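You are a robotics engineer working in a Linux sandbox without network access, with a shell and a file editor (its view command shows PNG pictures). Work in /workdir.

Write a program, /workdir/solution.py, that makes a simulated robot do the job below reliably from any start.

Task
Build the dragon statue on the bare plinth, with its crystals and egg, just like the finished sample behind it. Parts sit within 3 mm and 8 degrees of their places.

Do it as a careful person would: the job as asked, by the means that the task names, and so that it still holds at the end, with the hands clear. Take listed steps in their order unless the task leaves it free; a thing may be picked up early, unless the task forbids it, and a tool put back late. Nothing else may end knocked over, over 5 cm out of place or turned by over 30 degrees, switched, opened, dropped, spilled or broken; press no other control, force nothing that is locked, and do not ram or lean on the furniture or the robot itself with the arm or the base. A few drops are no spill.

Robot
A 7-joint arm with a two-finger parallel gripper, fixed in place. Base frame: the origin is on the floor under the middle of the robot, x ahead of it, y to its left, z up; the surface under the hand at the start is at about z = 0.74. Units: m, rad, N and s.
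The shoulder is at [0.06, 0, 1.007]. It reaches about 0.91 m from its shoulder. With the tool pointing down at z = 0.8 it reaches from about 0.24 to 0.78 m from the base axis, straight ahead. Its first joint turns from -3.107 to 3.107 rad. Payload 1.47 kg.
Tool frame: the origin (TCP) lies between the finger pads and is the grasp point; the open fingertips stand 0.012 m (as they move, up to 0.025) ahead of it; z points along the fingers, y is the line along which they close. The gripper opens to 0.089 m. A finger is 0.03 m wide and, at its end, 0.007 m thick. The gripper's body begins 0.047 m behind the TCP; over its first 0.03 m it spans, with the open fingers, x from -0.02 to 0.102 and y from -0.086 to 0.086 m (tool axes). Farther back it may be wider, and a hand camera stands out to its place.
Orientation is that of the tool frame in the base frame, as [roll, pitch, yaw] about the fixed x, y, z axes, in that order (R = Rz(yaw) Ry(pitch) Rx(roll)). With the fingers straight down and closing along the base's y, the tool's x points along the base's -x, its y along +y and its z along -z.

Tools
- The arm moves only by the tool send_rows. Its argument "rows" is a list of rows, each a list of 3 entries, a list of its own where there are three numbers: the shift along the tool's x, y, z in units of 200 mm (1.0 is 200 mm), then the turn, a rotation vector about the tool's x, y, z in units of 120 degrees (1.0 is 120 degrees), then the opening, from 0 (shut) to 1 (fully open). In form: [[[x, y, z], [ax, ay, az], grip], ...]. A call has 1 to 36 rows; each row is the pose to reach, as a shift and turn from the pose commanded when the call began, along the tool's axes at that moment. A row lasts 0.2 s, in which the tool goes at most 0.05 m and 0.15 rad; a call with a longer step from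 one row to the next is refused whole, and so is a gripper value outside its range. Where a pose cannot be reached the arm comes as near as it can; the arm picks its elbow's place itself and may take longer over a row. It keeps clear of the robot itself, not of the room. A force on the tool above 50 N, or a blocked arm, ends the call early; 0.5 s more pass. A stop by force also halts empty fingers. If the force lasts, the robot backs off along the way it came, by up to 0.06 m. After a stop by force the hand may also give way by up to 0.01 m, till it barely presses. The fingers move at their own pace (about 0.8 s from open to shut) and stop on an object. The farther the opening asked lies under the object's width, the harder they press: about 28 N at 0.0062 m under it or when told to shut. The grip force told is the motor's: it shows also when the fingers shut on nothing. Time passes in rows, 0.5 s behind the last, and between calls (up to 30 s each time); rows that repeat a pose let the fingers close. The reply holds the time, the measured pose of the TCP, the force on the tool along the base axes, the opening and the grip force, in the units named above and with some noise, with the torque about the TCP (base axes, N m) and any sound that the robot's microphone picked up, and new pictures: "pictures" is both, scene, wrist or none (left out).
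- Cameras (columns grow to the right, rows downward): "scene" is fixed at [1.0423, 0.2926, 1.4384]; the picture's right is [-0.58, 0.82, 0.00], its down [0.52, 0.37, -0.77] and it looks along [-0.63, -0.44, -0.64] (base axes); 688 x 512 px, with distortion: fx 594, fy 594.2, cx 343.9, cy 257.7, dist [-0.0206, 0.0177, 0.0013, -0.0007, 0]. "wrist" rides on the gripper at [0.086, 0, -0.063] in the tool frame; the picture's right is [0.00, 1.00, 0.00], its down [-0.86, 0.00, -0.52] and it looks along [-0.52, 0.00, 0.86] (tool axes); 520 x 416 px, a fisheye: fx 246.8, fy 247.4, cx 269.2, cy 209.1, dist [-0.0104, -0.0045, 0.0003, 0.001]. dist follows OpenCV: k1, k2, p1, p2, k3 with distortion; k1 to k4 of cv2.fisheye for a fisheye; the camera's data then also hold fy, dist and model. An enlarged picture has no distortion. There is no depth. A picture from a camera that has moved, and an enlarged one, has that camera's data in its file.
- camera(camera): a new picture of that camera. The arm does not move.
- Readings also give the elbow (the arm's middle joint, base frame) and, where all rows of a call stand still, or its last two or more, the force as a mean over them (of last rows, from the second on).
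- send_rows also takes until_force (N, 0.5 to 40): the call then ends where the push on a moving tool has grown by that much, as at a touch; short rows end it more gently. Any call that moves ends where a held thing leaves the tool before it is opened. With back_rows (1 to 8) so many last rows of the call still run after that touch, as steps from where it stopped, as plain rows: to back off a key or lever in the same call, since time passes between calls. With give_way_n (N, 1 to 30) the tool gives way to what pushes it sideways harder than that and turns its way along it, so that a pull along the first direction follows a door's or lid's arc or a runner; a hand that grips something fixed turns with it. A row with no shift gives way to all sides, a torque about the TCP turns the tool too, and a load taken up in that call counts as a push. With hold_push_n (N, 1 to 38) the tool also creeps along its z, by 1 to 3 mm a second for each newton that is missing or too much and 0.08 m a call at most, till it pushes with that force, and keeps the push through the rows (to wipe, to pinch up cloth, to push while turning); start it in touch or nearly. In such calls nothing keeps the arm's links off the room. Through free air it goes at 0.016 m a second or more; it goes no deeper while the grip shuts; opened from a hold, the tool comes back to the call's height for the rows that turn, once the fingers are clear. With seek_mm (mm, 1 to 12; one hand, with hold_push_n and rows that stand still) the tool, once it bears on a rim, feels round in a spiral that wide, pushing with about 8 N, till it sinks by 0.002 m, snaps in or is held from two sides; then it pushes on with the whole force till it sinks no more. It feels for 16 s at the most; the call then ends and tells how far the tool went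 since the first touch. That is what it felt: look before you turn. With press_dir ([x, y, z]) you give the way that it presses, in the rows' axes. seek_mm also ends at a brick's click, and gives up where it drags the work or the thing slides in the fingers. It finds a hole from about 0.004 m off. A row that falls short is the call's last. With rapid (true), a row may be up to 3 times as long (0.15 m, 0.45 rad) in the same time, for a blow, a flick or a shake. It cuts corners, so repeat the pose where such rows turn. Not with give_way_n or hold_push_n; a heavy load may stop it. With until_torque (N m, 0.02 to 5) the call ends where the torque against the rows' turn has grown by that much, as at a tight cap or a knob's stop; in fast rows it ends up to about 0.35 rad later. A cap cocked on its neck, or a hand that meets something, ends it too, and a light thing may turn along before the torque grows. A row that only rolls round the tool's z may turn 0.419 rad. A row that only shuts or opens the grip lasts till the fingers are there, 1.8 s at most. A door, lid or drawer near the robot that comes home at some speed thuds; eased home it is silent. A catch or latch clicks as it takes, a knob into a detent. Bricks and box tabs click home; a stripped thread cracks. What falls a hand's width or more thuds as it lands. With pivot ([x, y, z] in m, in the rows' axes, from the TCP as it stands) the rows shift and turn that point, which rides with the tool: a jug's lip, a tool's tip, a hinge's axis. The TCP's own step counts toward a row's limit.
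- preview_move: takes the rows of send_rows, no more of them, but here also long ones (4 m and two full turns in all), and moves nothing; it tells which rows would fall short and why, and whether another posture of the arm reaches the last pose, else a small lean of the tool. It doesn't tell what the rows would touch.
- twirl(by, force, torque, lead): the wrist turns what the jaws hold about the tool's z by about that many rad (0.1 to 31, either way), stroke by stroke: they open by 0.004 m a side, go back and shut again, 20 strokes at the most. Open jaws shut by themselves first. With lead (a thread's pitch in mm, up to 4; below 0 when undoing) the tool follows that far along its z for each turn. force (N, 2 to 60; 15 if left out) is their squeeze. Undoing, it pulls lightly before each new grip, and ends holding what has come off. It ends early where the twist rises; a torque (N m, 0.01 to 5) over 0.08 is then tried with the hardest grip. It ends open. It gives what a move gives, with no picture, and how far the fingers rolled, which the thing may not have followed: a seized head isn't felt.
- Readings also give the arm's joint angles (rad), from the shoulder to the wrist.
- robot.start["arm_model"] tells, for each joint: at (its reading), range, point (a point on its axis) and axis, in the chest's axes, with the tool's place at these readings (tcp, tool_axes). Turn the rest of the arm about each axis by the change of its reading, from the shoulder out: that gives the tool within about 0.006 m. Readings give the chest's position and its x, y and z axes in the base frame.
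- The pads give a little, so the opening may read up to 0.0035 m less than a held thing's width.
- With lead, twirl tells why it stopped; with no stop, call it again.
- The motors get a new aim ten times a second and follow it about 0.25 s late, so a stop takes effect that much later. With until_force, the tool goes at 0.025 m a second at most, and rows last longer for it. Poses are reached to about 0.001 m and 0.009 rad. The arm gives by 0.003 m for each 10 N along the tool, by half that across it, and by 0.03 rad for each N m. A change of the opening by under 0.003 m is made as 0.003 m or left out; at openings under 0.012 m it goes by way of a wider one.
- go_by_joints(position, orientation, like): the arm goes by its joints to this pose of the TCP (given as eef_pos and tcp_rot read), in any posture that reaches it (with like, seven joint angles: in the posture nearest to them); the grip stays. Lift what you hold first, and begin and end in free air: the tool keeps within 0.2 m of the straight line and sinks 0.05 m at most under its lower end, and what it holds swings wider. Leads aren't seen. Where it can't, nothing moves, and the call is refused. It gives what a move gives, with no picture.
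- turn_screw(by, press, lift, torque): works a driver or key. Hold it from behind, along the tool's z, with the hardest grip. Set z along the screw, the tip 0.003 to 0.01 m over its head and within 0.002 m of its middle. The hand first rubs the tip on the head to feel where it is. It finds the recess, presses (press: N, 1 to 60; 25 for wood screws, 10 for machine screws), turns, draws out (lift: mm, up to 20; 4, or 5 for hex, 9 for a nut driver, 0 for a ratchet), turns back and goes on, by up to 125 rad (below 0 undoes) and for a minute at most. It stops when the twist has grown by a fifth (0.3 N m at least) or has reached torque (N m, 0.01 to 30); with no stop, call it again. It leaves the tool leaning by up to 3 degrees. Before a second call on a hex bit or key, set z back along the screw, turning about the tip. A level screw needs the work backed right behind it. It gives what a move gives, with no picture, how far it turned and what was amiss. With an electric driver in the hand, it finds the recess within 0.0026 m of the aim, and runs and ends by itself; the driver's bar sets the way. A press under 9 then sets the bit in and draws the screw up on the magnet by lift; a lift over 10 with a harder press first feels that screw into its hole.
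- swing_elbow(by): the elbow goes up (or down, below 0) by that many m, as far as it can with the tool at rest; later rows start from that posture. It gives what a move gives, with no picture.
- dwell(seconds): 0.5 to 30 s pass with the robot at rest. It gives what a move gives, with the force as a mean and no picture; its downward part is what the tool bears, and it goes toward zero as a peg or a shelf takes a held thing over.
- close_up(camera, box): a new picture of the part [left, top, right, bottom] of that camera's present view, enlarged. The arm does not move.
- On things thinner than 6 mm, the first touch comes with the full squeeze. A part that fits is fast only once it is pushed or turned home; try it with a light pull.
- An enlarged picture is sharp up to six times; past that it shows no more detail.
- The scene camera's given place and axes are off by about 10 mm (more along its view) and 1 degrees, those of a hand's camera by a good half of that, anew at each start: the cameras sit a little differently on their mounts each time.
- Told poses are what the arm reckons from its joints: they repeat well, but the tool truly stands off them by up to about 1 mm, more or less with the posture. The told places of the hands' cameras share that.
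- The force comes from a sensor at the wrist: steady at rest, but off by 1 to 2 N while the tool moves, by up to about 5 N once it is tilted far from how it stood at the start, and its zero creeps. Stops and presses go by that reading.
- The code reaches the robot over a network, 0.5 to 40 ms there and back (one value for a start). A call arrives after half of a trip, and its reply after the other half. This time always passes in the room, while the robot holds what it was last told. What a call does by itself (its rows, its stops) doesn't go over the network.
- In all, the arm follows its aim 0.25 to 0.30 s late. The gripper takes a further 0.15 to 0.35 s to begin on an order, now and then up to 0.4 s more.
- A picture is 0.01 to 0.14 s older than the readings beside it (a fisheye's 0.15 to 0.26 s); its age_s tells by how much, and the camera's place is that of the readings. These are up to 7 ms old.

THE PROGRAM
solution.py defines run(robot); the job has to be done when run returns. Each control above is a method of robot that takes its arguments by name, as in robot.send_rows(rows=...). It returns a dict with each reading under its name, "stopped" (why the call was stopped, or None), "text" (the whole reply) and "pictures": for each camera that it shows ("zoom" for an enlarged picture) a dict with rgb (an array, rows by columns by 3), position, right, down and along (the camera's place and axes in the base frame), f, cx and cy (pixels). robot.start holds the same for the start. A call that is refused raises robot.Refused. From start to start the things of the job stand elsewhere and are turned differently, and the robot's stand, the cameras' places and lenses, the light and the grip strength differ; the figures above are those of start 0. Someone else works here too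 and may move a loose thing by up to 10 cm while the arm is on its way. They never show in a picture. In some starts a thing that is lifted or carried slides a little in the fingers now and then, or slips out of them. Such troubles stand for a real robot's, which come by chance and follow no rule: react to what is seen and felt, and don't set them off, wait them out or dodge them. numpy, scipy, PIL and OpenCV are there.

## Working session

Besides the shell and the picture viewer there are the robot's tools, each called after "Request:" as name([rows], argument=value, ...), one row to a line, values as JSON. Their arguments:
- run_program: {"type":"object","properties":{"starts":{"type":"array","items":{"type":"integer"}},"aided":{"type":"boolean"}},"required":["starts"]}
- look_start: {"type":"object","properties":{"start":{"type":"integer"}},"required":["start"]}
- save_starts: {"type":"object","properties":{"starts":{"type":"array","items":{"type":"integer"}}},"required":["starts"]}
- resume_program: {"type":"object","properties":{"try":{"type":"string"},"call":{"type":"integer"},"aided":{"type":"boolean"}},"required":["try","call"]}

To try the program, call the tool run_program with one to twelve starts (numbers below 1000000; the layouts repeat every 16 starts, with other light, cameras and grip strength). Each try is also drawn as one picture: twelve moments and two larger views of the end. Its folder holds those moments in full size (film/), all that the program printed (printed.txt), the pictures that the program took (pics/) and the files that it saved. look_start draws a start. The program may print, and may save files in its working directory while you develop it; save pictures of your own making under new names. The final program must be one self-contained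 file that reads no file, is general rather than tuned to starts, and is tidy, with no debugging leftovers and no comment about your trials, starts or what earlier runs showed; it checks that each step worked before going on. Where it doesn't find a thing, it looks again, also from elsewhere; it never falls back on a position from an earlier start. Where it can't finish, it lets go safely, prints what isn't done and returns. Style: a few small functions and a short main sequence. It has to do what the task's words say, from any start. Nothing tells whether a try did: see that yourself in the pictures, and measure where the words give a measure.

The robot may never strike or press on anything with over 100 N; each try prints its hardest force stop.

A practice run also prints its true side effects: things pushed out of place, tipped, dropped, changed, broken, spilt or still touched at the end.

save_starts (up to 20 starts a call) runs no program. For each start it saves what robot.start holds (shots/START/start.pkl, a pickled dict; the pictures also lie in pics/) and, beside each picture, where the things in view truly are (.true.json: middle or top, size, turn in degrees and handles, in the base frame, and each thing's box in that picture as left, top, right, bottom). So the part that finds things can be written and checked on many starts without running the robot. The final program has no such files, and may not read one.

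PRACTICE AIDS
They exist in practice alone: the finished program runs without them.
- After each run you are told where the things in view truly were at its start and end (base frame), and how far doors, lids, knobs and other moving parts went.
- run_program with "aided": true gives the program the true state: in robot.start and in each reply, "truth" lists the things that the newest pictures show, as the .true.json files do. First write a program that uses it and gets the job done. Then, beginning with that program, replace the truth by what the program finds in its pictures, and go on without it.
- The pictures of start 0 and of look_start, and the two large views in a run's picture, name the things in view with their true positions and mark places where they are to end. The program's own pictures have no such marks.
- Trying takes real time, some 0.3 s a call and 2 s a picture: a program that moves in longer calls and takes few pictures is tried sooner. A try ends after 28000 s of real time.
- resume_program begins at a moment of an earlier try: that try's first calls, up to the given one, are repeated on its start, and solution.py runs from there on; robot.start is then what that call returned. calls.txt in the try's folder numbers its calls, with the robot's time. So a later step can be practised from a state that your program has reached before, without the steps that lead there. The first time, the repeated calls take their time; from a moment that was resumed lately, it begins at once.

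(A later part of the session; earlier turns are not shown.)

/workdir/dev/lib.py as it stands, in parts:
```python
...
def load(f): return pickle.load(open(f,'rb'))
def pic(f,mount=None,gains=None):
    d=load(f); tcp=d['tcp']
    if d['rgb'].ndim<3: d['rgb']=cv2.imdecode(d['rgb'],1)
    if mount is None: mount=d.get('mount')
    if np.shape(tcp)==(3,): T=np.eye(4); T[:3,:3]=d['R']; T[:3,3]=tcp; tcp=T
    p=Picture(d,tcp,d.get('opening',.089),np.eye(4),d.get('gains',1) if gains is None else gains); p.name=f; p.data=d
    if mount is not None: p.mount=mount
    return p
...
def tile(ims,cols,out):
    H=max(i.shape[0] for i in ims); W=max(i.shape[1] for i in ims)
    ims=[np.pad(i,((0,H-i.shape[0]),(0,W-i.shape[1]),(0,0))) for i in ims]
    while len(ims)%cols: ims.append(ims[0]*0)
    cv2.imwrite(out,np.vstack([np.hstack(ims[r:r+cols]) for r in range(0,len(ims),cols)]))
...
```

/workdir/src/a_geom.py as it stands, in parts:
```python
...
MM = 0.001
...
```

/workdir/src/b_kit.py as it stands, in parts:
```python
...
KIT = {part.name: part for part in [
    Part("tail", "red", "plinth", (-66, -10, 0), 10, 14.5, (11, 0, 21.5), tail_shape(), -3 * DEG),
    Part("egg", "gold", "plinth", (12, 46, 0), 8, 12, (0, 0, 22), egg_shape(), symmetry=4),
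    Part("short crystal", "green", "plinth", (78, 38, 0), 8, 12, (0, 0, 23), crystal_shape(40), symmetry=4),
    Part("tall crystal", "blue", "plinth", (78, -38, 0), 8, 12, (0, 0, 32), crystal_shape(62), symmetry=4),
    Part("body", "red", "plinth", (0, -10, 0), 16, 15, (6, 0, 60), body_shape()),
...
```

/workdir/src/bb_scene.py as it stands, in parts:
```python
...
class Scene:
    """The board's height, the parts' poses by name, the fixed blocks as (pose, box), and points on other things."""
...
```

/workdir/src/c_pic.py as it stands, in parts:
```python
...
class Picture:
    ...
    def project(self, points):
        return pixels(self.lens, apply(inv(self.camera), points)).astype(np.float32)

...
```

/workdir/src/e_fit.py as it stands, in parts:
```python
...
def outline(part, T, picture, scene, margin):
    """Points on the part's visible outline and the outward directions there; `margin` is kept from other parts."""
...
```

```bash
cd /workdir; grep -H "NOT\|LOST\|STOP\|SOUND\|Error\|SHORT" runs/017_start4*/log.txt | cut -c9-260; for s in 40 41 42 43 44 45 46 47; do echo -n "$s: "; grep "====\|^ *[0-9.]* sink" runs/017_start$s/log.txt | awk '{if($2=="====") printf " | %s",$3; else printf " %s",$3}'; echo; done; grep -A40 "==== right wing" runs/017_start40/log.txt | cut -c1-170 | head -34
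```

```text
_start40/log.txt: 215.6       SHORT from [ 651.1 -242.6  815.5] roll 1.28 goal [ 651.1 -242.6  803.5] roll 1.28 lean [-5.   0.5  0. ] spare 78 at [ 651.  -241.8  812.1] roll 1.28 t: 215.6 | eef_pos: [0.651, -0.2418, 0.8121] | tcp_rot: [-3.133, -0.091, 
_start40/log.txt: 220.3       SHORT from [ 650.3 -241.7  815.1] roll 1.28 goal [ 650.3 -241.7  865.1] roll 1.28 lean [-5.2  0.   0. ] spare 74 at [ 650.3 -241.2  856.5] roll 1.28 t: 220.3 | eef_pos: [0.6503, -0.2412, 0.8565] | tcp_rot: [-3.14, -0.085, 
_start40/log.txt: 299.0       SHORT from [ 593.5 -177.3  812.6] roll -1.90 goal [ 593.5 -177.3  800.6] roll -1.90 lean [ 0. -0.  0.] spare 149 at [ 594.6 -177.2  811.2] roll -1.90 t: 299.0 | eef_pos: [0.5946, -0.1772, 0.8112] | tcp_rot: [3.138, 0.004, 
_start40/log.txt: 303.8       SHORT from [ 593.4 -176.8  816. ] roll -1.90 goal [ 593.4 -176.8  866. ] roll -1.90 lean [-0.2 -0.2  0. ] spare 141 at [ 592.8 -177.2  855. ] roll -1.90 t: 303.8 | eef_pos: [0.5928, -0.1772, 0.855] | tcp_rot: [-3.14, -0.00
_start40/log.txt: 374.9       SHORT from [ 601.8 -111.1  812.6] roll -0.21 goal [ 601.8 -111.1  800.6] roll -0.21 lean [-0. -0.  0.] spare 158 at [ 602.4 -112.2  812.2] roll -0.21 t: 374.9 | eef_pos: [0.6024, -0.1122, 0.8122] | tcp_rot: [-3.142, -0.005
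_start40/log.txt: 380.4       SHORT from [ 601.1 -112.   817.1] roll -0.21 goal [ 601.1 -112.   867.1] roll -0.21 lean [-0.  -0.3  0. ] spare 150 at [ 600.4 -111.3  855.7] roll -0.21 t: 380.4 | eef_pos: [0.6004, -0.1113, 0.8557] | tcp_rot: [3.141, 0.0,
_start40/log.txt: 471.5       SHORT from [ 679.8 -111.4  822.8] roll -0.19 goal [ 679.8 -111.4  810.8] roll -0.19 lean [-0. -0.  0.] spare 81 at [ 680.  -111.9  822.3] roll -0.19 t: 471.5 | eef_pos: [0.68, -0.1119, 0.8223] | tcp_rot: [3.141, -0.005, 0.
_start40/log.txt: 476.4       SHORT from [ 678.9 -111.8  826.4] roll -0.19 goal [ 678.9 -111.8  876.4] roll -0.19 lean [-0.  -0.3  0. ] spare 73 at [ 679.3 -111.3  865.3] roll -0.19 t: 476.4 | eef_pos: [0.6793, -0.1113, 0.8653] | tcp_rot: [3.141, 0.003
_start40/log.txt: 545.2       SHORT from [ 651.2 -182.9  850.1] roll 1.26 goal [ 651.2 -182.9  838.1] roll 1.26 lean [-0.  0.  0.] spare 89 at [ 650.9 -183.1  849.6] roll 1.26 t: 545.2 | eef_pos: [0.6509, -0.1831, 0.8496] | tcp_rot: [-3.136, -0.005, -1
_start40/log.txt: 550.7       SHORT from [ 650.  -182.8  854.2] roll 1.26 goal [ 650.  -182.8  904.2] roll 1.26 lean [-0.3 -0.3  0. ] spare 78 at [ 649.4 -182.7  893. ] roll 1.26 t: 550.7 | eef_pos: [0.6494, -0.1827, 0.893] | tcp_rot: [-3.142, 0.0, -1.
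_start40/log.txt: 635.6       SHORT from [ 649.7 -165.7  896.1] roll 1.29 goal [ 649.7 -165.7  884.1] roll 1.29 lean [-7.5 -0.1  0. ] spare 95 at [ 652.9 -164.5  895.4] roll 1.30 t: 635.6 | eef_pos: [0.6529, -0.1645, 0.8954] | tcp_rot: [-3.131, -0.129,
_start40/log.txt: 640.3       SHORT from [ 652.4 -164.1  899.6] roll 1.30 goal [ 652.4 -164.1  949.6] roll 1.30 lean [-7.4 -0.6  0. ] spare 77 at [ 650.4 -164.7  938.6] roll 1.30 t: 640.3 | eef_pos: [0.6504, -0.1647, 0.9386] | tcp_rot: [-3.138, -0.131,
_start40/log.txt: 709.5       SHORT from [ 669.3 -203.7  918.7] roll 0.68 goal [ 669.3 -203.7  906.7] roll 0.68 lean [-8.4 -5.4  0. ] spare 86 at [ 670.9 -203.8  917.8] roll 0.68 t: 709.5 | eef_pos: [0.6709, -0.2038, 0.9178] | tcp_rot: [-3.136, -0.18, 
_start40/log.txt: 714.2       SHORT from [ 670.8 -203.9  921.7] roll 0.68 goal [ 670.8 -203.9  971.7] roll 0.68 lean [-8.5 -5.8  0. ] spare 68 at [ 669.4 -204.1  960.5] roll 0.68 t: 714.2 | eef_pos: [0.6694, -0.2041, 0.9605] | tcp_rot: [-3.138, -0.173,
_start40/log.txt: 793.6       SHORT from [ 631.3 -205.7  918.4] roll -1.37 goal [ 631.3 -205.7  906.4] roll -1.37 lean [ 2.1 -1.3  0. ] spare 88 at [ 632.7 -205.8  917.6] roll -1.37 t: 793.6 | eef_pos: [0.6327, -0.2058, 0.9176] | tcp_rot: [3.135, -0.05
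_start40/log.txt: 799.1       SHORT from [ 632.2 -205.6  921.1] roll -1.37 goal [ 632.2 -205.6  971.2] roll -1.37 lean [ 2.3 -1.8  0. ] spare 69 at [ 631.6 -205.   960.5] roll -1.37 t: 799.1 | eef_pos: [0.6316, -0.205, 0.9605] | tcp_rot: [-3.14, -0.044
_start40/log.txt: 867.2       SHORT from [ 650.4 -150.8  936.4] roll 1.31 goal [ 650.4 -150.8  924.4] roll 1.31 lean [-0.  0.  0.] spare 79 at [ 652.4 -149.8  936.2] roll 1.32 t: 867.2 | eef_pos: [0.6524, -0.1498, 0.9362] | tcp_rot: [-3.138, -0.01, -1.
_start40/log.txt: 872.7       SHORT from [ 652.  -149.5  940.4] roll 1.32 goal [ 652.  -149.5  990.4] roll 1.32 lean [-0.6 -0.2  0. ] spare 56 at [ 650.4 -150.6  977.5] roll 1.31 t: 872.7 | eef_pos: [0.6504, -0.1506, 0.9775] | tcp_rot: [3.141, -0.005, 
_start41/log.txt: 184.9       SHORT from [ 699.9 -244.4  812.4] roll 1.27 goal [ 699.9 -244.4  800.4] roll 1.27 lean [-5.   0.3  0. ] spare 33 at [ 700.3 -244.4  811.9] roll 1.27 t: 184.9 | eef_pos: [0.7003, -0.2444, 0.8119] | tcp_rot: [-3.129, -0.089,
_start41/log.txt: 189.7       SHORT from [ 699.4 -244.   815.9] roll 1.27 goal [ 699.4 -244.   865.9] roll 1.27 lean [-5.1 -0.4  0. ] spare 29 at [ 700.3 -243.8  854.9] roll 1.27 t: 189.7 | eef_pos: [0.7003, -0.2438, 0.8549] | tcp_rot: [3.141, -0.09, -
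_start41/log.txt: 265.7       SHORT from [ 645.1 -177.2  811.2] roll -1.86 goal [ 645.1 -177.2  799.2] roll -1.86 lean [-0. -0.  0.] spare 100 at [ 644.6 -177.4  810.7] roll -1.86 t: 265.7 | eef_pos: [0.6446, -0.1774, 0.8107] | tcp_rot: [3.14, -0.002, 
_start41/log.txt: 270.7       SHORT from [ 643.5 -177.2  815.1] roll -1.86 goal [ 643.5 -177.2  865.1] roll -1.86 lean [ 0.1 -0.1  0. ] spare 93 at [ 643.1 -176.9  853.4] roll -1.86 t: 270.7 | eef_pos: [0.6431, -0.1769, 0.8534] | tcp_rot: [3.14, -0.005
_start41/log.txt: 337.6       SHORT from [ 652.4 -111.5  813.5] roll -0.18 goal [ 652.4 -111.5  801.5] roll -0.18 lean [-0.  0.  0.] spare 109 at [ 652.9 -111.8  812.7] roll -0.18 t: 337.6 | eef_pos: [0.6529, -0.1118, 0.8127] | tcp_rot: [-3.141, -0.002
_start41/log.txt: 342.3       SHORT from [ 651.3 -111.6  817.3] roll -0.18 goal [ 651.3 -111.6  867.3] roll -0.18 lean [ 0.  -0.1  0. ] spare 101 at [ 651.5 -111.6  855.9] roll -0.18 t: 342.3 | eef_pos: [0.6515, -0.1116, 0.8559] | tcp_rot: [-3.141, -0.
_start41/log.txt: 412.5       SHORT from [ 728.5 -112.2  821.4] roll -0.16 goal [ 728.5 -112.2  809.4] roll -0.16 lean [-0.  -2.5  0. ] spare 44 at [ 729.3 -112.4  820.9] roll -0.16 t: 412.5 | eef_pos: [0.7293, -0.1124, 0.8209] | tcp_rot: [3.14, -0.045
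_start41/log.txt: 417.1       SHORT from [ 728.  -112.2  825. ] roll -0.16 goal [ 728.  -112.2  875. ] roll -0.16 lean [-0.1 -2.6  0. ] spare 36 at [ 727.3 -111.7  863.6] roll -0.16 t: 417.1 | eef_pos: [0.7273, -0.1117, 0.8636] | tcp_rot: [3.135, -0.04
_start41/log.txt: 487.4       SHORT from [ 699.9 -183.8  849.6] roll 1.30 goal [ 699.9 -183.8  837.6] roll 1.30 lean [ 0.  0. -0.] spare 42 at [ 701.2 -184.2  849.2] roll 1.30 t: 487.4 | eef_pos: [0.7012, -0.1842, 0.8492] | tcp_rot: [-3.139, 0.0, -1.58
_start41/log.txt: 492.5       SHORT from [ 700.7 -184.   853.2] roll 1.30 goal [ 700.7 -184.   903.2] roll 1.30 lean [-0.  -0.1  0. ] spare 30 at [ 699.4 -183.7  891.6] roll 1.30 t: 492.5 | eef_pos: [0.6994, -0.1837, 0.8916] | tcp_rot: [-3.142, 0.005, 
_start41/log.txt: 569.0       SHORT from [ 700.2 -162.6  895.4] roll 1.33 goal [ 700.2 -162.6  883.4] roll 1.33 lean [-20.    0.2   0. ] spare 58 at [ 702.1 -162.4  895. ] roll 1.33 t: 569.0 | eef_pos: [0.7021, -0.1624, 0.895] | tcp_rot: [3.14, -0.356,
_start41/log.txt: 573.6       SHORT from [ 701.4 -162.1  898.9] roll 1.33 goal [ 701.4 -162.1  948.9] roll 1.33 lean [-20.4   0.3   0. ] spare 41 at [ 699.5 -163.4  936.9] roll 1.33 t: 573.6 | eef_pos: [0.6995, -0.1634, 0.9369] | tcp_rot: [3.138, -0.34
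_start41/log.txt: 646.6       SHORT from [ 717.3 -204.2  918. ] roll 0.72 goal [ 717.3 -204.2  906. ] roll 0.72 lean [-19.2 -11.8   0. ] spare 80 at [ 718.8 -203.4  917.5] roll 0.72 t: 646.6 | eef_pos: [0.7188, -0.2034, 0.9175] | tcp_rot: [-3.135, -0.3
_start41/log.txt: 651.7       SHORT from [ 718.5 -203.3  921.1] roll 0.72 goal [ 718.5 -203.3  971.1] roll 0.72 lean [-19.1 -12.2   0. ] spare 64 at [ 716.9 -203.6  959.4] roll 0.72 t: 651.7 | eef_pos: [0.7169, -0.2036, 0.9594] | tcp_rot: [-3.135, -0.3
_start41/log.txt: 728.1       SHORT from [ 679.7 -206.7  917.5] roll -1.33 goal [ 679.7 -206.7  905.5] roll -1.33 lean [ 6.3 -4.   0. ] spare 50 at [ 681.1 -206.2  916.4] roll -1.33 t: 728.1 | eef_pos: [0.6811, -0.2062, 0.9164] | tcp_rot: [3.134, -0.13
_start41/log.txt: 733.1       SHORT from [ 680.7 -206.   919.9] roll -1.33 goal [ 680.7 -206.   969.9] roll -1.33 lean [ 6.5 -4.6  0. ] spare 32 at [ 680.4 -206.1  958.7] roll -1.33 t: 733.1 | eef_pos: [0.6804, -0.2061, 0.9587] | tcp_rot: [-3.138, -0.1
_start41/log.txt: 808.6       SHORT from [ 699.6 -152.   936. ] roll 1.35 goal [ 699.6 -152.   924. ] roll 1.35 lean [ 0.  0. -0.] spare 33 at [ 701.8 -151.2  936. ] roll 1.35 t: 808.6 | eef_pos: [0.7018, -0.1512, 0.936] | tcp_rot: [-3.135, -0.005, -1.
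_start41/log.txt: 813.4       SHORT from [ 701.4 -150.9  939.8] roll 1.35 goal [ 701.4 -150.9  989.8] roll 1.35 lean [-0.3 -0.4  0. ] spare 12 at [ 700.1 -151.4  977.1] roll 1.35 t: 813.4 | eef_pos: [0.7001, -0.1514, 0.9771] | tcp_rot: [3.142, 0.001, -
_start42/log.txt: 186.0       SHORT from [ 650.2 -193.3  812.6] roll 1.31 goal [ 650.2 -193.3  800.6] roll 1.31 lean [-5.   0.3  0. ] spare 96 at [ 651.2 -193.5  811.9] roll 1.31 t: 186.0 | eef_pos: [0.6512, -0.1935, 0.8119] | tcp_rot: [-3.133, -0.086,
_start42/log.txt: 190.7       SHORT from [ 650.  -193.   816.5] roll 1.31 goal [ 650.  -193.   866.5] roll 1.31 lean [-4.9 -0.2  0. ] spare 90 at [ 649.4 -193.1  854.6] roll 1.31 t: 190.7 | eef_pos: [0.6494, -0.1931, 0.8546] | tcp_rot: [-3.14, -0.086, 
_start42/log.txt: 262.7       SHORT from [ 594.  -126.5  811.2] roll -1.80 goal [ 594.  -126.5  799.2] roll -1.80 lean [-0. -0.  0.] spare 163 at [ 595.  -126.7  810.4] roll -1.81 t: 262.7 | eef_pos: [0.595, -0.1267, 0.8104] | tcp_rot: [3.141, 0.002, 1
_start42/log.txt: 268.3       SHORT from [ 593.7 -126.4  815.3] roll -1.81 goal [ 593.7 -126.4  865.3] roll -1.81 lean [-0.1 -0.   0. ] spare 153 at [ 592.4 -126.5  853.7] roll -1.81 t: 268.3 | eef_pos: [0.5924, -0.1265, 0.8537] | tcp_rot: [3.141, 0.00
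_start42/log.txt: 332.7       SHORT from [601.5 -61.5 812.9] roll -0.11 goal [601.5 -61.5 800.9] roll -0.11 lean [-0.  0.  0.] spare 166 at [602.  -61.8 812. ] roll -0.11 t: 332.7 | eef_pos: [0.602, -0.0618, 0.812] | tcp_rot: [-3.138, -0.002, -0.001] |
_start42/log.txt: 337.4       SHORT from [600.4 -61.8 816.9] roll -0.11 goal [600.4 -61.8 866.9] roll -0.11 lean [ 0.2 -0.1  0. ] spare 157 at [599.8 -60.7 855.3] roll -0.11 t: 337.4 | eef_pos: [0.5998, -0.0607, 0.8553] | tcp_rot: [-3.136, 0.004, -0.00
_start42/log.txt: 405.8       SHORT from [677.9 -60.4 821.5] roll -0.10 goal [677.9 -60.4 809.5] roll -0.10 lean [-0.  0.  0.] spare 90 at [678.8 -61.5 820.9] roll -0.10 t: 405.8 | eef_pos: [0.6788, -0.0615, 0.8209] | tcp_rot: [-3.141, -0.011, 0.0] | f
_start42/log.txt: 410.5       SHORT from [677.5 -61.4 825.4] roll -0.10 goal [677.5 -61.4 875.4] roll -0.10 lean [ 0.  -0.6  0. ] spare 83 at [677.6 -60.2 864. ] roll -0.10 t: 410.5 | eef_pos: [0.6776, -0.0602, 0.864] | tcp_rot: [3.134, -0.003, 0.0] | 
_start42/log.txt: 479.2       SHORT from [ 650.7 -132.8  849.1] roll 1.35 goal [ 650.7 -132.8  837.1] roll 1.35 lean [ 0.  0. -0.] spare 102 at [ 651.8 -133.   848.5] roll 1.35 t: 479.2 | eef_pos: [0.6518, -0.133, 0.8485] | tcp_rot: [-3.14, 0.002, -1.5
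_start42/log.txt: 484.3       SHORT from [ 650.8 -132.7  853.3] roll 1.35 goal [ 650.8 -132.7  903.3] roll 1.35 lean [ 0.1 -0.1  0. ] spare 89 at [ 649.5 -132.9  891.3] roll 1.35 t: 484.3 | eef_pos: [0.6495, -0.1329, 0.8913] | tcp_rot: [-3.14, 0.002, -
_start42/log.txt: 563.0       SHORT from [ 649.8 -114.1  897. ] roll -1.76 goal [ 649.8 -114.1  885. ] roll -1.76 lean [-0. -0.  0.] spare 98 at [ 651.5 -113.   896.1] roll -1.76 t: 563.0 | eef_pos: [0.6515, -0.113, 0.8961] | tcp_rot: [3.141, 0.004, 1.
_start42/log.txt: 567.8       SHORT from [ 651.  -112.7  900. ] roll -1.76 goal [ 651.  -112.7  950.1] roll -1.76 lean [-0.2 -0.   0. ] spare 78 at [ 649.6 -113.7  938.9] roll -1.76 t: 567.8 | eef_pos: [0.6496, -0.1137, 0.9389] | tcp_rot: [-3.138, 0.0,
_start42/log.txt: 649.1       SHORT from [ 670.4 -157.4  917.8] roll 0.76 goal [ 670.4 -157.4  905.8] roll 0.76 lean [-4.2 -2.6  0. ] spare 80 at [ 672.3 -157.1  917.2] roll 0.77 t: 649.1 | eef_pos: [0.6723, -0.1571, 0.9172] | tcp_rot: [-3.131, -0.087,
_start42/log.txt: 654.4       SHORT from [ 672.1 -157.   921.1] roll 0.77 goal [ 672.1 -157.   971.1] roll 0.77 lean [-3.9 -3.1  0. ] spare 60 at [ 670.4 -157.   959.8] roll 0.77 t: 654.4 | eef_pos: [0.6704, -0.157, 0.9598] | tcp_rot: [-3.135, -0.087, 
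_start42/log.txt: 734.4       SHORT from [ 630.8 -155.1  917.8] roll -1.28 goal [ 630.8 -155.1  905.8] roll -1.28 lean [ 2.1 -1.3  0. ] spare 105 at [ 632.3 -155.2  916.9] roll -1.28 t: 734.4 | eef_pos: [0.6323, -0.1552, 0.9169] | tcp_rot: [3.134, -0.0
_start42/log.txt: 739.6       SHORT from [ 631.9 -155.1  920.6] roll -1.28 goal [ 631.9 -155.1  970.6] roll -1.28 lean [ 2.2 -1.9  0. ] spare 85 at [ 631.4 -154.7  959. ] roll -1.28 t: 739.6 | eef_pos: [0.6314, -0.1547, 0.959] | tcp_rot: [3.14, -0.038,
_start42/log.txt: 809.4       SHORT from [ 650.  -100.6  936.6] roll 1.40 goal [ 650.  -100.6  924.6] roll 1.40 lean [ 0.  0. -0.] spare 89 at [652.  -99.9 936.3] roll 1.40 t: 809.4 | eef_pos: [0.652, -0.0999, 0.9363] | tcp_rot: [-3.133, -0.004, -1.572
_start42/log.txt: 814.1       SHORT from [651.7 -99.6 940.2] roll 1.41 goal [651.7 -99.6 990.2] roll 1.41 lean [-0.2 -0.5  0. ] spare 67 at [ 650.2 -100.5  978.9] roll 1.40 t: 814.1 | eef_pos: [0.6502, -0.1005, 0.9789] | tcp_rot: [3.14, -0.002, -1.573]
_start43/log.txt: 193.5       SHORT from [ 599.2 -244.   810.9] roll 1.20 goal [ 599.2 -244.   798.9] roll 1.20 lean [-5.   0.3  0. ] spare 127 at [ 600.5 -244.4  809.6] roll 1.20 t: 193.5 | eef_pos: [0.6005, -0.2444, 0.8096] | tcp_rot: [-3.14, -0.087,
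_start43/log.txt: 198.2       SHORT from [ 599.5 -243.8  814. ] roll 1.20 goal [ 599.5 -243.8  864. ] roll 1.20 lean [-5.   0.2  0. ] spare 119 at [ 598.  -243.1  852.9] roll 1.20 t: 198.2 | eef_pos: [0.598, -0.2431, 0.8529] | tcp_rot: [-3.14, -0.087, 
_start43/log.txt: 273.7       SHORT from [ 542.3 -177.   810.5] roll -1.92 goal [ 542.3 -177.   798.5] roll -1.92 lean [-0. -0.  0.] spare 198 at [ 543.8 -177.3  809.1] roll -1.92 t: 273.7 | eef_pos: [0.5438, -0.1773, 0.8091] | tcp_rot: [3.14, 0.0, 1.5
_start43/log.txt: 278.4       SHORT from [ 542.9 -176.7  814.4] roll -1.92 goal [ 542.9 -176.7  864.4] roll -1.92 lean [-0.  -0.1  0. ] spare 187 at [ 541.3 -176.5  854.2] roll -1.92 t: 278.4 | eef_pos: [0.5413, -0.1765, 0.8542] | tcp_rot: [3.138, 0.0,
_start43/log.txt: 332.2       STOP send_rows stopped in row 8: the held thing left the tool; the commanded pose is now the measured one
_start43/log.txt: 332.2 LOST
_start44/log.txt: 188.6       SHORT from [ 699.7 -244.6  811.3] roll 1.25 goal [ 699.7 -244.6  799.3] roll 1.25 lean [-5.   0.2  0. ] spare 34 at [ 700.6 -244.8  810.1] roll 1.25 t: 188.6 | eef_pos: [0.7006, -0.2448, 0.8101] | tcp_rot: [-3.138, -0.099,
< truncated lines 63-71 >
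....8909] | tcp_rot: [-3.141, 0.003, 
_start44/log.txt: 755.9 NOT IN
_start45/log.txt: 280.0       SHORT from [ 649.7 -246.9  811. ] roll 1.21 goal [ 649.7 -246.9  799. ] roll 1.21 lean [-5.   0.2  0. ] spare 80 at [ 650.5 -244.3  810.4] roll 1.21 t: 280.0 | eef_pos: [0.6505, -0.2443, 0.8104] | tcp_rot: [-3.138, -0.08, 
_start45/log.txt: 284.8       SHORT from [ 649.1 -243.6  815.2] roll 1.21 goal [ 649.1 -243.6  865.2] roll 1.21 lean [-4.6 -0.1  0. ] spare 74 at [ 649.1 -242.9  853.9] roll 1.21 t: 284.8 | eef_pos: [0.6491, -0.2429, 0.8539] | tcp_rot: [-3.136, -0.086,
_start45/log.txt: 440.3       SHORT from [ 602.2 -113.4  812.6] roll -0.23 goal [ 602.2 -113.4  800.6] roll -0.23 lean [-0. -0.  0.] spare 157 at [ 603.5 -112.8  812.1] roll -0.23 t: 440.3 | eef_pos: [0.6035, -0.1128, 0.8121] | tcp_rot: [3.136, -0.004,
_start45/log.txt: 445.7       SHORT from [ 602.3 -112.1  817.1] roll -0.22 goal [ 602.3 -112.1  867.2] roll -0.22 lean [-0.3 -0.2  0. ] spare 149 at [ 601.2 -113.2  855.8] roll -0.23 t: 445.7 | eef_pos: [0.6012, -0.1132, 0.8558] | tcp_rot: [-3.141, 0.0
_start45/log.txt: 523.4       SHORT from [ 678.3 -112.2  820.8] roll -0.20 goal [ 678.3 -112.2  808.8] roll -0.20 lean [-0. -0.  0.] spare 82 at [ 679.1 -112.5  820. ] roll -0.20 t: 523.4 | eef_pos: [0.6791, -0.1125, 0.82] | tcp_rot: [-3.14, -0.007, 0.
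_start45/log.txt: 528.5       SHORT from [ 678.  -112.2  824.5] roll -0.20 goal [ 678.  -112.2  874.5] roll -0.20 lean [ 0.1 -0.4  0. ] spare 75 at [ 677.6 -111.5  863. ] roll -0.19 t: 528.5 | eef_pos: [0.6776, -0.1115, 0.863] | tcp_rot: [3.138, 0.0, 0
_start45/log.txt: 596.2       SHORT from [ 650.9 -184.5  849.7] roll 1.25 goal [ 650.9 -184.5  837.7] roll 1.25 lean [-0.  0.  0.] spare 88 at [ 650.8 -184.8  849.3] roll 1.25 t: 596.2 | eef_pos: [0.6508, -0.1848, 0.8493] | tcp_rot: [-3.135, 0.002, -1.
_start45/log.txt: 601.5       SHORT from [ 649.5 -184.3  854.1] roll 1.25 goal [ 649.5 -184.3  904.1] roll 1.25 lean [ 0.1 -0.4  0. ] spare 78 at [ 650.  -183.4  892.2] roll 1.25 t: 601.5 | eef_pos: [0.65, -0.1834, 0.8922] | tcp_rot: [-3.136, 0.004, -1
_start45/log.txt: 675.9       SHORT from [ 651.4 -164.2  895.3] roll 1.28 goal [ 651.4 -164.2  883.3] roll 1.28 lean [-7.5 -0.1  0. ] spare 94 at [ 652.1 -165.1  895. ] roll 1.28 t: 675.9 | eef_pos: [0.6521, -0.1651, 0.895] | tcp_rot: [3.14, -0.136, -1
_start45/log.txt: 680.6       SHORT from [ 651.4 -164.6  899.6] roll 1.28 goal [ 651.4 -164.6  949.6] roll 1.28 lean [-7.8 -0.   0. ] spare 76 at [ 650.1 -165.3  937.3] roll 1.28 t: 680.6 | eef_pos: [0.6501, -0.1653, 0.9373] | tcp_rot: [3.138, -0.131, 
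_start45/log.txt: 751.9       SHORT from [ 669.5 -205.1  918.1] roll 0.67 goal [ 669.5 -205.1  906.1] roll 0.67 lean [-8.4 -5.5  0. ] spare 86 at [ 671.5 -205.6  917.7] roll 0.67 t: 751.9 | eef_pos: [0.6715, -0.2056, 0.9177] | tcp_rot: [-3.135, -0.18, 
_start45/log.txt: 756.6       SHORT from [ 671.2 -205.4  921.6] roll 0.67 goal [ 671.2 -205.4  971.6] roll 0.67 lean [-8.5 -5.9  0. ] spare 67 at [ 669.5 -205.6  959.7] roll 0.67 t: 756.6 | eef_pos: [0.6695, -0.2056, 0.9597] | tcp_rot: [-3.138, -0.173,
_start45/log.txt: 839.9       SHORT from [ 631.9 -206.8  917.9] roll -1.38 goal [ 631.9 -206.8  905.9] roll -1.38 lean [ 2.1 -1.3  0. ] spare 87 at [ 632.8 -207.7  917. ] roll -1.38 t: 839.9 | eef_pos: [0.6328, -0.2077, 0.917] | tcp_rot: [3.134, -0.042
_start45/log.txt: 844.6       SHORT from [ 632.1 -207.5  920.7] roll -1.38 goal [ 632.1 -207.5  970.7] roll -1.38 lean [ 1.8 -1.6  0. ] spare 68 at [ 631.8 -207.2  959.3] roll -1.38 t: 844.6 | eef_pos: [0.6318, -0.2072, 0.9593] | tcp_rot: [3.141, -0.04
_start45/log.txt: 914.6       SHORT from [ 650.8 -152.6  936. ] roll 1.30 goal [ 650.8 -152.6  924. ] roll 1.30 lean [-0.  0.  0.] spare 78 at [ 652.2 -151.9  936. ] roll 1.30 t: 914.6 | eef_pos: [0.6522, -0.1519, 0.936] | tcp_rot: [-3.135, -0.007, -1.
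_start45/log.txt: 919.3       SHORT from [ 651.8 -151.5  940.1] roll 1.30 goal [ 651.8 -151.5  990.1] roll 1.30 lean [-0.4 -0.4  0. ] spare 57 at [ 650.3 -152.7  977.5] roll 1.29 t: 919.3 | eef_pos: [0.6503, -0.1527, 0.9775] | tcp_rot: [3.138, -0.004, 
_start46/log.txt: 199.5       SHORT from [ 700.5 -193.5  812.4] roll 1.33 goal [ 700.5 -193.5  800.4] roll 1.33 lean [-5.   0.3  0. ] spare 47 at [ 700.5 -193.6  812. ] roll 1.33 t: 199.5 | eef_pos: [0.7005, -0.1936, 0.812] | tcp_rot: [-3.138, -0.089, 
_start46/log.txt: 204.2       SHORT from [ 698.8 -193.   816.4] roll 1.33 goal [ 698.8 -193.   866.4] roll 1.33 lean [-5.1  0.1  0. ] spare 42 at [ 698.8 -193.4  854.4] roll 1.33 t: 204.2 | eef_pos: [0.6988, -0.1934, 0.8544] | tcp_rot: [-3.14, -0.085, 
_start46/log.txt: 280.4       SHORT from [ 644.1 -127.2  810.9] roll -1.78 goal [ 644.1 -127.2  798.9] roll -1.78 lean [-0. -0.  0.] spare 114 at [ 644.6 -126.7  810.5] roll -1.78 t: 280.4 | eef_pos: [0.6446, -0.1267, 0.8105] | tcp_rot: [3.138, 0.002, 
_start46/log.txt: 284.9       SHORT from [ 643.  -126.3  815.7] roll -1.78 goal [ 643.  -126.3  865.7] roll -1.78 lean [-0.1 -0.2  0. ] spare 107 at [ 642.6 -127.3  854.3] roll -1.79 t: 284.9 | eef_pos: [0.6426, -0.1273, 0.8543] | tcp_rot: [3.141, 0.0,
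_start46/log.txt: 350.4       SHORT from [652.  -61.7 812.3] roll -0.10 goal [652.  -61.7 800.3] roll -0.10 lean [-0.  0.  0.] spare 116 at [653.2 -62.2 811.4] roll -0.11 t: 350.4 | eef_pos: [0.6532, -0.0622, 0.8114] | tcp_rot: [-3.14, -0.005, 0.002] |
_start46/log.txt: 355.5       SHORT from [652.2 -62.2 815.7] roll -0.11 goal [652.2 -62.2 865.7] roll -0.11 lean [ 0.1 -0.3  0. ] spare 108 at [650.6 -61.  854.1] roll -0.10 t: 355.5 | eef_pos: [0.6506, -0.061, 0.8541] | tcp_rot: [-3.138, 0.004, 0.0] |
_start46/log.txt: 430.2       SHORT from [727.8 -60.8 821.9] roll -0.09 goal [727.8 -60.8 809.9] roll -0.09 lean [-0.  0.  0.] spare 40 at [729.1 -62.2 821.2] roll -0.09 t: 430.2 | eef_pos: [0.7291, -0.0622, 0.8212] | tcp_rot: [3.14, -0.007, -0.005] | 
_start46/log.txt: 435.0       SHORT from [728.2 -62.1 825.3] roll -0.09 goal [728.2 -62.1 875.3] roll -0.09 lean [-0.1 -0.4  0. ] spare 33 at [727.5 -61.6 864.2] roll -0.09 t: 435.0 | eef_pos: [0.7275, -0.0616, 0.8642] | tcp_rot: [3.139, -0.009, -0.005
_start46/log.txt: 510.6       SHORT from [ 700.4 -133.5  849.7] roll 1.37 goal [ 700.4 -133.5  837.7] roll 1.37 lean [ 0.  0. -0.] spare 54 at [ 701.  -133.3  849.1] roll 1.36 t: 510.6 | eef_pos: [0.701, -0.1333, 0.8491] | tcp_rot: [-3.141, -0.005, -1.
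_start46/log.txt: 515.8       SHORT from [ 699.8 -133.   853.7] roll 1.37 goal [ 699.8 -133.   903.7] roll 1.37 lean [-0.3 -0.   0. ] spare 42 at [ 699.5 -133.   892.3] roll 1.37 t: 515.8 | eef_pos: [0.6995, -0.133, 0.8923] | tcp_rot: [-3.14, -0.007, -
_start46/log.txt:AttributeError: 'NoneType' object has no attribute 'tool'
_start47/log.txt: 210.0       SHORT from [ 548.8 -245.1  812.6] roll 1.11 goal [ 548.8 -245.1  800.6] roll 1.11 lean [-5.  0.  0.] spare 174 at [ 549.8 -244.3  811.6] roll 1.11 t: 210.0 | eef_pos: [0.5498, -0.2443, 0.8116] | tcp_rot: [-3.138, -0.094, -
_start47/log.txt: 215.1       SHORT from [ 548.8 -243.9  816.3] roll 1.11 goal [ 548.8 -243.9  866.3] roll 1.11 lean [-5.4 -0.2  0. ] spare 166 at [ 547.9 -244.2  855.4] roll 1.11 t: 215.1 | eef_pos: [0.5479, -0.2442, 0.8554] | tcp_rot: [-3.14, -0.087,
_start47/log.txt: 295.5       SHORT from [ 493.5 -177.4  811.8] roll -1.96 goal [ 493.5 -177.4  799.8] roll -1.96 lean [-0. -0.  0.] spare 243 at [ 494.6 -178.1  810.2] roll -1.96 t: 295.5 | eef_pos: [0.4946, -0.1781, 0.8102] | tcp_rot: [3.137, 0.0, 1.
_start47/log.txt: 300.2       SHORT from [ 493.6 -177.6  816.3] roll -1.96 goal [ 493.6 -177.6  866.3] roll -1.96 lean [-0.  -0.3  0. ] spare 231 at [ 492.1 -176.9  855.7] roll -1.96 t: 300.2 | eef_pos: [0.4921, -0.1769, 0.8557] | tcp_rot: [3.137, 0.00
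_start47/log.txt: 446.5       SHORT from [ 577.5 -112.2  822.9] roll -0.21 goal [ 577.5 -112.2  810.9] roll -0.21 lean [-0.  0.  0.] spare 181 at [ 578.3 -112.4  822.2] roll -0.21 t: 446.5 | eef_pos: [0.5783, -0.1124, 0.8222] | tcp_rot: [3.14, -0.007, 
_start47/log.txt: 451.6       SHORT from [ 577.1 -112.   827.2] roll -0.21 goal [ 577.1 -112.   877.2] roll -0.21 lean [-0.1 -0.4  0. ] spare 171 at [ 576.5 -112.2  865.7] roll -0.21 t: 451.6 | eef_pos: [0.5765, -0.1122, 0.8657] | tcp_rot: [3.138, -0.0
_start47/log.txt: 524.7       SHORT from [ 549.7 -183.8  850.3] roll 1.21 goal [ 549.7 -183.8  838.3] roll 1.21 lean [ 0.  0. -0.] spare 183 at [ 551.3 -184.5  849.5] roll 1.22 t: 524.7 | eef_pos: [0.5513, -0.1845, 0.8495] | tcp_rot: [-3.14, 0.0, -1.57
_start47/log.txt: 530.1       SHORT from [ 550.5 -184.3  854.6] roll 1.22 goal [ 550.5 -184.3  904.6] roll 1.22 lean [-0.  -0.1  0. ] spare 167 at [ 548.6 -183.1  893.8] roll 1.22 t: 530.1 | eef_pos: [0.5486, -0.1831, 0.8938] | tcp_rot: [3.138, 0.004, 
_start47/log.txt: 612.9       SHORT from [ 549.4 -164.5  895.8] roll -1.89 goal [ 549.4 -164.5  883.8] roll -1.89 lean [-0. -0.  0.] spare 180 at [ 551.9 -164.5  894.9] roll -1.89 t: 612.9 | eef_pos: [0.5519, -0.1645, 0.8949] | tcp_rot: [3.137, 0.005, 
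_start47/log.txt: 617.8       SHORT from [ 551.3 -164.1  899.4] roll -1.89 goal [ 551.3 -164.1  949.4] roll -1.89 lean [-0.3 -0.3  0. ] spare 158 at [ 549.2 -164.6  937.8] roll -1.89 t: 617.8 | eef_pos: [0.5492, -0.1646, 0.9378] | tcp_rot: [3.141, -0.0
_start47/log.txt: 688.7       SHORT from [ 568.  -205.9  918.1] roll 0.63 goal [ 568.  -205.9  906.1] roll 0.63 lean [-2.1 -1.3  0. ] spare 152 at [ 570.3 -206.   917.1] roll 0.63 t: 688.7 | eef_pos: [0.5703, -0.206, 0.9171] | tcp_rot: [-3.137, -0.044,
_start47/log.txt: 693.4       SHORT from [ 570.1 -205.7  921.2] roll 0.63 goal [ 570.1 -205.7  971.2] roll 0.63 lean [-2.  -1.6  0. ] spare 128 at [ 568.5 -205.4  960.7] roll 0.63 t: 693.4 | eef_pos: [0.5685, -0.2054, 0.9607] | tcp_rot: [3.14, -0.042, 
_start47/log.txt: 768.0       SHORT from [ 530.6 -205.9  918. ] roll -1.42 goal [ 530.6 -205.9  906. ] roll -1.42 lean [ 2.1 -1.3  0. ] spare 177 at [ 532.1 -206.3  917.1] roll -1.42 t: 768.0 | eef_pos: [0.5321, -0.2063, 0.9171] | tcp_rot: [3.13, -0.04
_start47/log.txt: 773.2       SHORT from [ 531.4 -206.   921.5] roll -1.42 goal [ 531.4 -206.   971.5] roll -1.42 lean [ 1.9 -2.   0. ] spare 155 at [ 530.5 -205.2  960.4] roll -1.42 t: 773.2 | eef_pos: [0.5305, -0.2052, 0.9604] | tcp_rot: [3.131, -0.0
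_start47/log.txt: 843.8       SHORT from [ 549.6 -151.2  937.6] roll 1.27 goal [ 549.6 -151.2  925.6] roll 1.27 lean [ 0.  0. -0.] spare 170 at [ 551.4 -150.6  937. ] roll 1.27 t: 843.8 | eef_pos: [0.5514, -0.1506, 0.937] | tcp_rot: [-3.136, -0.001, -1
_start47/log.txt: 848.5       SHORT from [ 551.  -150.1  941.4] roll 1.27 goal [ 551.  -150.1  991.4] roll 1.27 lean [-0.1 -0.3  0. ] spare 144 at [ 548.6 -150.9  980.3] roll 1.27 t: 848.5 | eef_pos: [0.5486, -0.1509, 0.9803] | tcp_rot: [3.138, 0.004, 
40:  | tail 3.8 3.5 2.8 | egg 0.6 | short -0.4 | tall 11.4 0.8 | body 0.1 | neck 13.0 0.2 | right 0.8 | left 0.4 | head -0.1
41:  | tail 0.1 | egg -0.4 | short 0.9 | tall -0.2 | body 0.0 | neck 0.2 | right 0.9 | left -0.0 | head -0.1
42:  | tail 0.6 | egg -0.1 | short 0.6 | tall 0.2 | body -0.2 | neck 1.7 | right 13.1 0.5 | left 0.5 | head 0.8
43:  | tail -0.8 | egg -0.5 | short
44:  | tail 0.9 | egg -0.3 | short 1.2 | tall -0.0 | body 0.6 | neck 16.0 18.2 15.7 5.4 5.3 5.2 18.1 17.8 17.9 5.6 5.4 5.5 18.4 18.0 18.0
45:  | tail 4.3 4.0 3.7 13.9 12.7 12.8 12.1 13.8 -0.8 | egg 1.0 | short 0.5 | tall -0.3 | body 0.6 | neck 0.2 | right 1.1 | left 0.8 | head 0.4
46:  | tail 0.3 | egg -0.4 | short -0.0 | tall 0.6 | body 0.4 | neck
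47:  | tail 3.1 0.2 | egg 0.1 | short 0.9 | tall 1.2 | body 0.6 | neck 0.1 | right 0.4 | left 0.3 | head 1.4
 656.7 ==== right wing picture 82
 671.9   on stand [ 690.6 -359.6  774.6] yaw 90.3 tip [-0.2  0.2] 0.91 (array([ 712., -397.,  817.]), -90.0, 0, 'age 0')
 671.9   plan yaw -57 lean 10 width 11.3 0.0s
 683.2     before closing [ 0.1 -0.2  0.2]
 686.7     shut (array([ 712., -396.,  818.]), -91.0, 1, 'age 0')
 687.8       relieve F [-0.1  0.1 -0.2] Tq [-11. -10.  -1.] tcp-ref [ 0.1 -0.2  0.2] aim-tcp [-1.  -0.4  0.7] open 12.4
 693.7   in hand [ 1.9 -1.  -1.7] [-0.9 -2.1  1.5] 0.84 open 12.0 est mid [ 686.4 -229.3  927. ] (array([ 684., -230.,  928.]), -91.0, 1, 'age 0')
 704.1       relieve F [ 1.  -0.9  3. ] Tq [ -9. -13.   0.] tcp-ref [-0.1 -0.2  0.7] aim-tcp [-0.1  0.4 -2. ] open 12.0
 706.3 sink 0.8 (0.0s)
 709.5       SHORT from [ 669.3 -203.7  918.7] roll 0.68 goal [ 669.3 -203.7  906.7] roll 0.68 lean [-8.4 -5.4  0. ] spare 86 at [ 670.9 -203.8  917.8] roll 0.68 t: 709.5
 710.5       relieve F [-1.  -0.4 15.5] Tq [ 3. 16.  2.] tcp-ref [ 1.8 -0.   0. ] aim-tcp [-0.2  0.  -0.1] open 12.0
 714.2       SHORT from [ 670.8 -203.9  921.7] roll 0.68 goal [ 670.8 -203.9  971.7] roll 0.68 lean [-8.5 -5.8  0. ] spare 68 at [ 669.4 -204.1  960.5] roll 0.68 t: 714.2
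 733.4   placed [ 0.3 -1.1  1.2] [ 3.6 -3.2 -0.6] 0.87 felt [-0.1 -1.9 -0.1] (array([ 687., -234.,  898.]), -90.0, 5, 'age 0')
 733.4 ==== left wing picture 91
 752.4   on stand [734.5  70.9 775. ] yaw 90.4 tip [ 0.6 -0.4] 0.91 (array([713.,  33., 817.]), -90.0, 0, 'age 0')
 752.4   plan yaw 59 lean 2 width 11.2 0.9s
 766.1     before closing [ 0.1 -0.2 -0.2]
 769.3     shut (array([713.,  33., 818.]), -89.0, 1, 'age 0')
 770.4       relieve F [-0.1  0.   0. ] Tq [ -8. -12.  -1.] tcp-ref [ 0.1 -0.2 -0.2] aim-tcp [ 0.7 -0.3  1.4] open 12.0
 778.0   in hand [-3.5  1.5 -6.7] [1.1 3.9 0.7] 0.64 open 12.0 est mid [ 617.3 -230.9  926. ] (array([ 618., -230.,  928.]), -89.0, 1, 'age 0')
 788.5       relieve F [-0.5  0.3  3.1] Tq [-3. -5.  0.] tcp-ref [ 0.6 -0.4  0.4] aim-tcp [-0.9 -0.1 -1.9] open 12.0
 790.5 sink 0.4 (0.0s)
 793.6       SHORT from [ 631.3 -205.7  918.4] roll -1.37 goal [ 631.3 -205.7  906.4] roll -1.37 lean [ 2.1 -1.3  0. ] spare 88 at [ 632.7 -205.8  917.6] roll -1.37 t: 79
 794.7       relieve F [-3.1  1.3 14.2] Tq [  9. -13.   3.] tcp-ref [ 1.  -0.6 -0.4] aim-tcp [0. 0. 0.] open 12.0
 799.1       SHORT from [ 632.2 -205.6  921.1] roll -1.37 goal [ 632.2 -205.6  971.2] roll -1.37 lean [ 2.3 -1.8  0. ] spare 69 at [ 631.6 -205.   960.5] roll -1.37 t: 79
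 812.9   placed [-0.1 -0.5  0.8] [-2.  -3.4 -0.7] 0.94 felt [-0.3 -1.4  0. ] (array([ 615., -234.,  899.]), -90.0, 4, 'age 0')
 812.9 ==== head picture 100
 831.2   on stand [620.4  -9.2 773.9] yaw 90.4 tip [ 0.8 -0.4] 0.82 (array([620.,  -4., 790.]), -90.0, 0, 'age 0')
 831.2   plan yaw -89 lean 0 width 26.7 0.6s
 841.1     before closing [-0.2  0.   0.1]
 844.6     shut (array([621.,  -4., 790.]), -90.0, 0, 'age 0')
 845.6       relieve F [-0.1  0.2  0.1] Tq [-14.  -9.   0.] tcp-ref [-0.2  0.   0.1] aim-tcp [0.2 0.  0.8] open 24.0
 851.8   in hand [-4.1  0.3 -0.2] [ 0.5 12.  -0.2] 0.51 open 24.0 est mid [ 650.2 -155.1  948.8] (array([ 650., -154.,  950.]), -90.0, 0, 'age 0')
 862.0       relieve F [-0.1  0.   3.3] Tq [-17. -11.   1.] tcp-ref [ 0.2  0.7 -0.1] aim-tcp [-0.1 -0.7 -1.9] open 24.0
```

```bash
cd /workdir && cat >> dev/lib.py <<'EOF'

def inhand(runs='017'):
    for run in sorted(glob.glob(f'/workdir/runs/{runs}*')):
        if not os.path.exists(run+'/rec.pkl'): continue
        for name,r in load(run+'/rec.pkl').items():
            r=NS(**r); r.run=run; r.name=name; r.part=KIT[name]; r.scene=Scene(.756,*r.others,np.zeros((0,3)))
            r.pic=lambda k,r=r: pic(f'{r.run}/p{getattr(r,k):03d}.pkl')
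            yield r
def tname(n): return {'left wing': 'left dragon wing', 'right wing': 'right dragon wing'}.get(n, n if 'crystal' in n else 'dragon ' + n)
def truth_in(p,name): return ([t for t in p.data['truth'] if t['name']==tname(name)]+[None])[0]
def show_pic(p,size=500):
    im=(255*(np.clip(p.rgb,0,255)/255)**.65).astype(np.uint8)[...,::-1].copy(); k=size/max(im.shape)
    return cv2.resize(im,None,fx=k,fy=k,interpolation=cv2.INTER_AREA if k<1 else cv2.INTER_CUBIC),k
def dots(im,u,col):
    for x,y in u: cv2.circle(im,(int(x*8),int(y*8)),7,col,-1,cv2.LINE_AA,3)
EOF
cat > dev/t23.py <<'EOF'
from lib import *
ims=[]
for r in inhand():
    if not r.run.endswith(sys.argv[1]): continue
    p=r.pic('hover'); im,k=show_pic(p); pts,_=outline(r.part,p.tcp@r.held,p,r.scene,2*MM); dots(im,(p.project(pts)+.5)*k-.5,(0,255,0)); ims.append(im)
tile(ims,3,'v/a.png')
EOF
python3 dev/t23.py 41; grep -h "in hand\|====" runs/017_start4[045]/log.txt | grep -A1 "tail\|neck" | grep "in hand" | cut -c1-170; grep -A12 "==== neck" runs/017_start46/log.txt | cut -c1-150 | head -3
```

```text
 181.5   in hand [-1.7  0.1 -0.6] [3.3 1.4 0.7] 0.90 open 20.0 est mid [ 635.3 -263.3  837.8] (array([ 635., -266.,  834.]), -90.0, 4, 'age 0')
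 608.9   in hand [-0.2 -0.2  0.4] [ 0.3  0.6 -0.8] 0.64 open 22.0 est mid [ 651.3 -167.2  904.6] (array([ 651., -165.,  904.]), -90.0, 2, 'age 0')
 169.1   in hand [-0.2  0.3 -1.6] [-1.  -0.4  0.6] 0.90 open 20.0 est mid [ 682.5 -264.5  833.2] (array([ 684., -266.,  832.]), -89.0, 2, 'age 0')
 570.0   in hand [ 0.9  0.1 -6.6] [ 0.1 -2.1  0.2] 0.42 open 21.2 est mid [ 699.5 -168.4  895.6] (array([ 699., -168.,  899.]), -95.0, 1, 'age 0')
 180.0   in hand [-1.4 -0.1 -0.9] [2.  2.7 1.1] 0.86 open 20.1 est mid [ 636.7 -264.6  836.6] (array([ 637., -266.,  835.]), -89.0, 4, 'age 0')
 660.2   in hand [-0.1  0.4 -1.7] [ 1.   0.6 -1.4] 0.71 open 21.9 est mid [ 650.8 -170.1  902.9] (array([ 650., -167.,  905.]), -90.0, 1, 'age 0')
 532.8 ==== neck picture 73
 549.6   on stand [669.8  45.8 770. ] yaw 90.0 tip [0.8 1.9] 0.22 (array([ 678., -410.,  792.]), 0.0, 0, 'age 0')
 549.6 Traceback (most recent call last):
```

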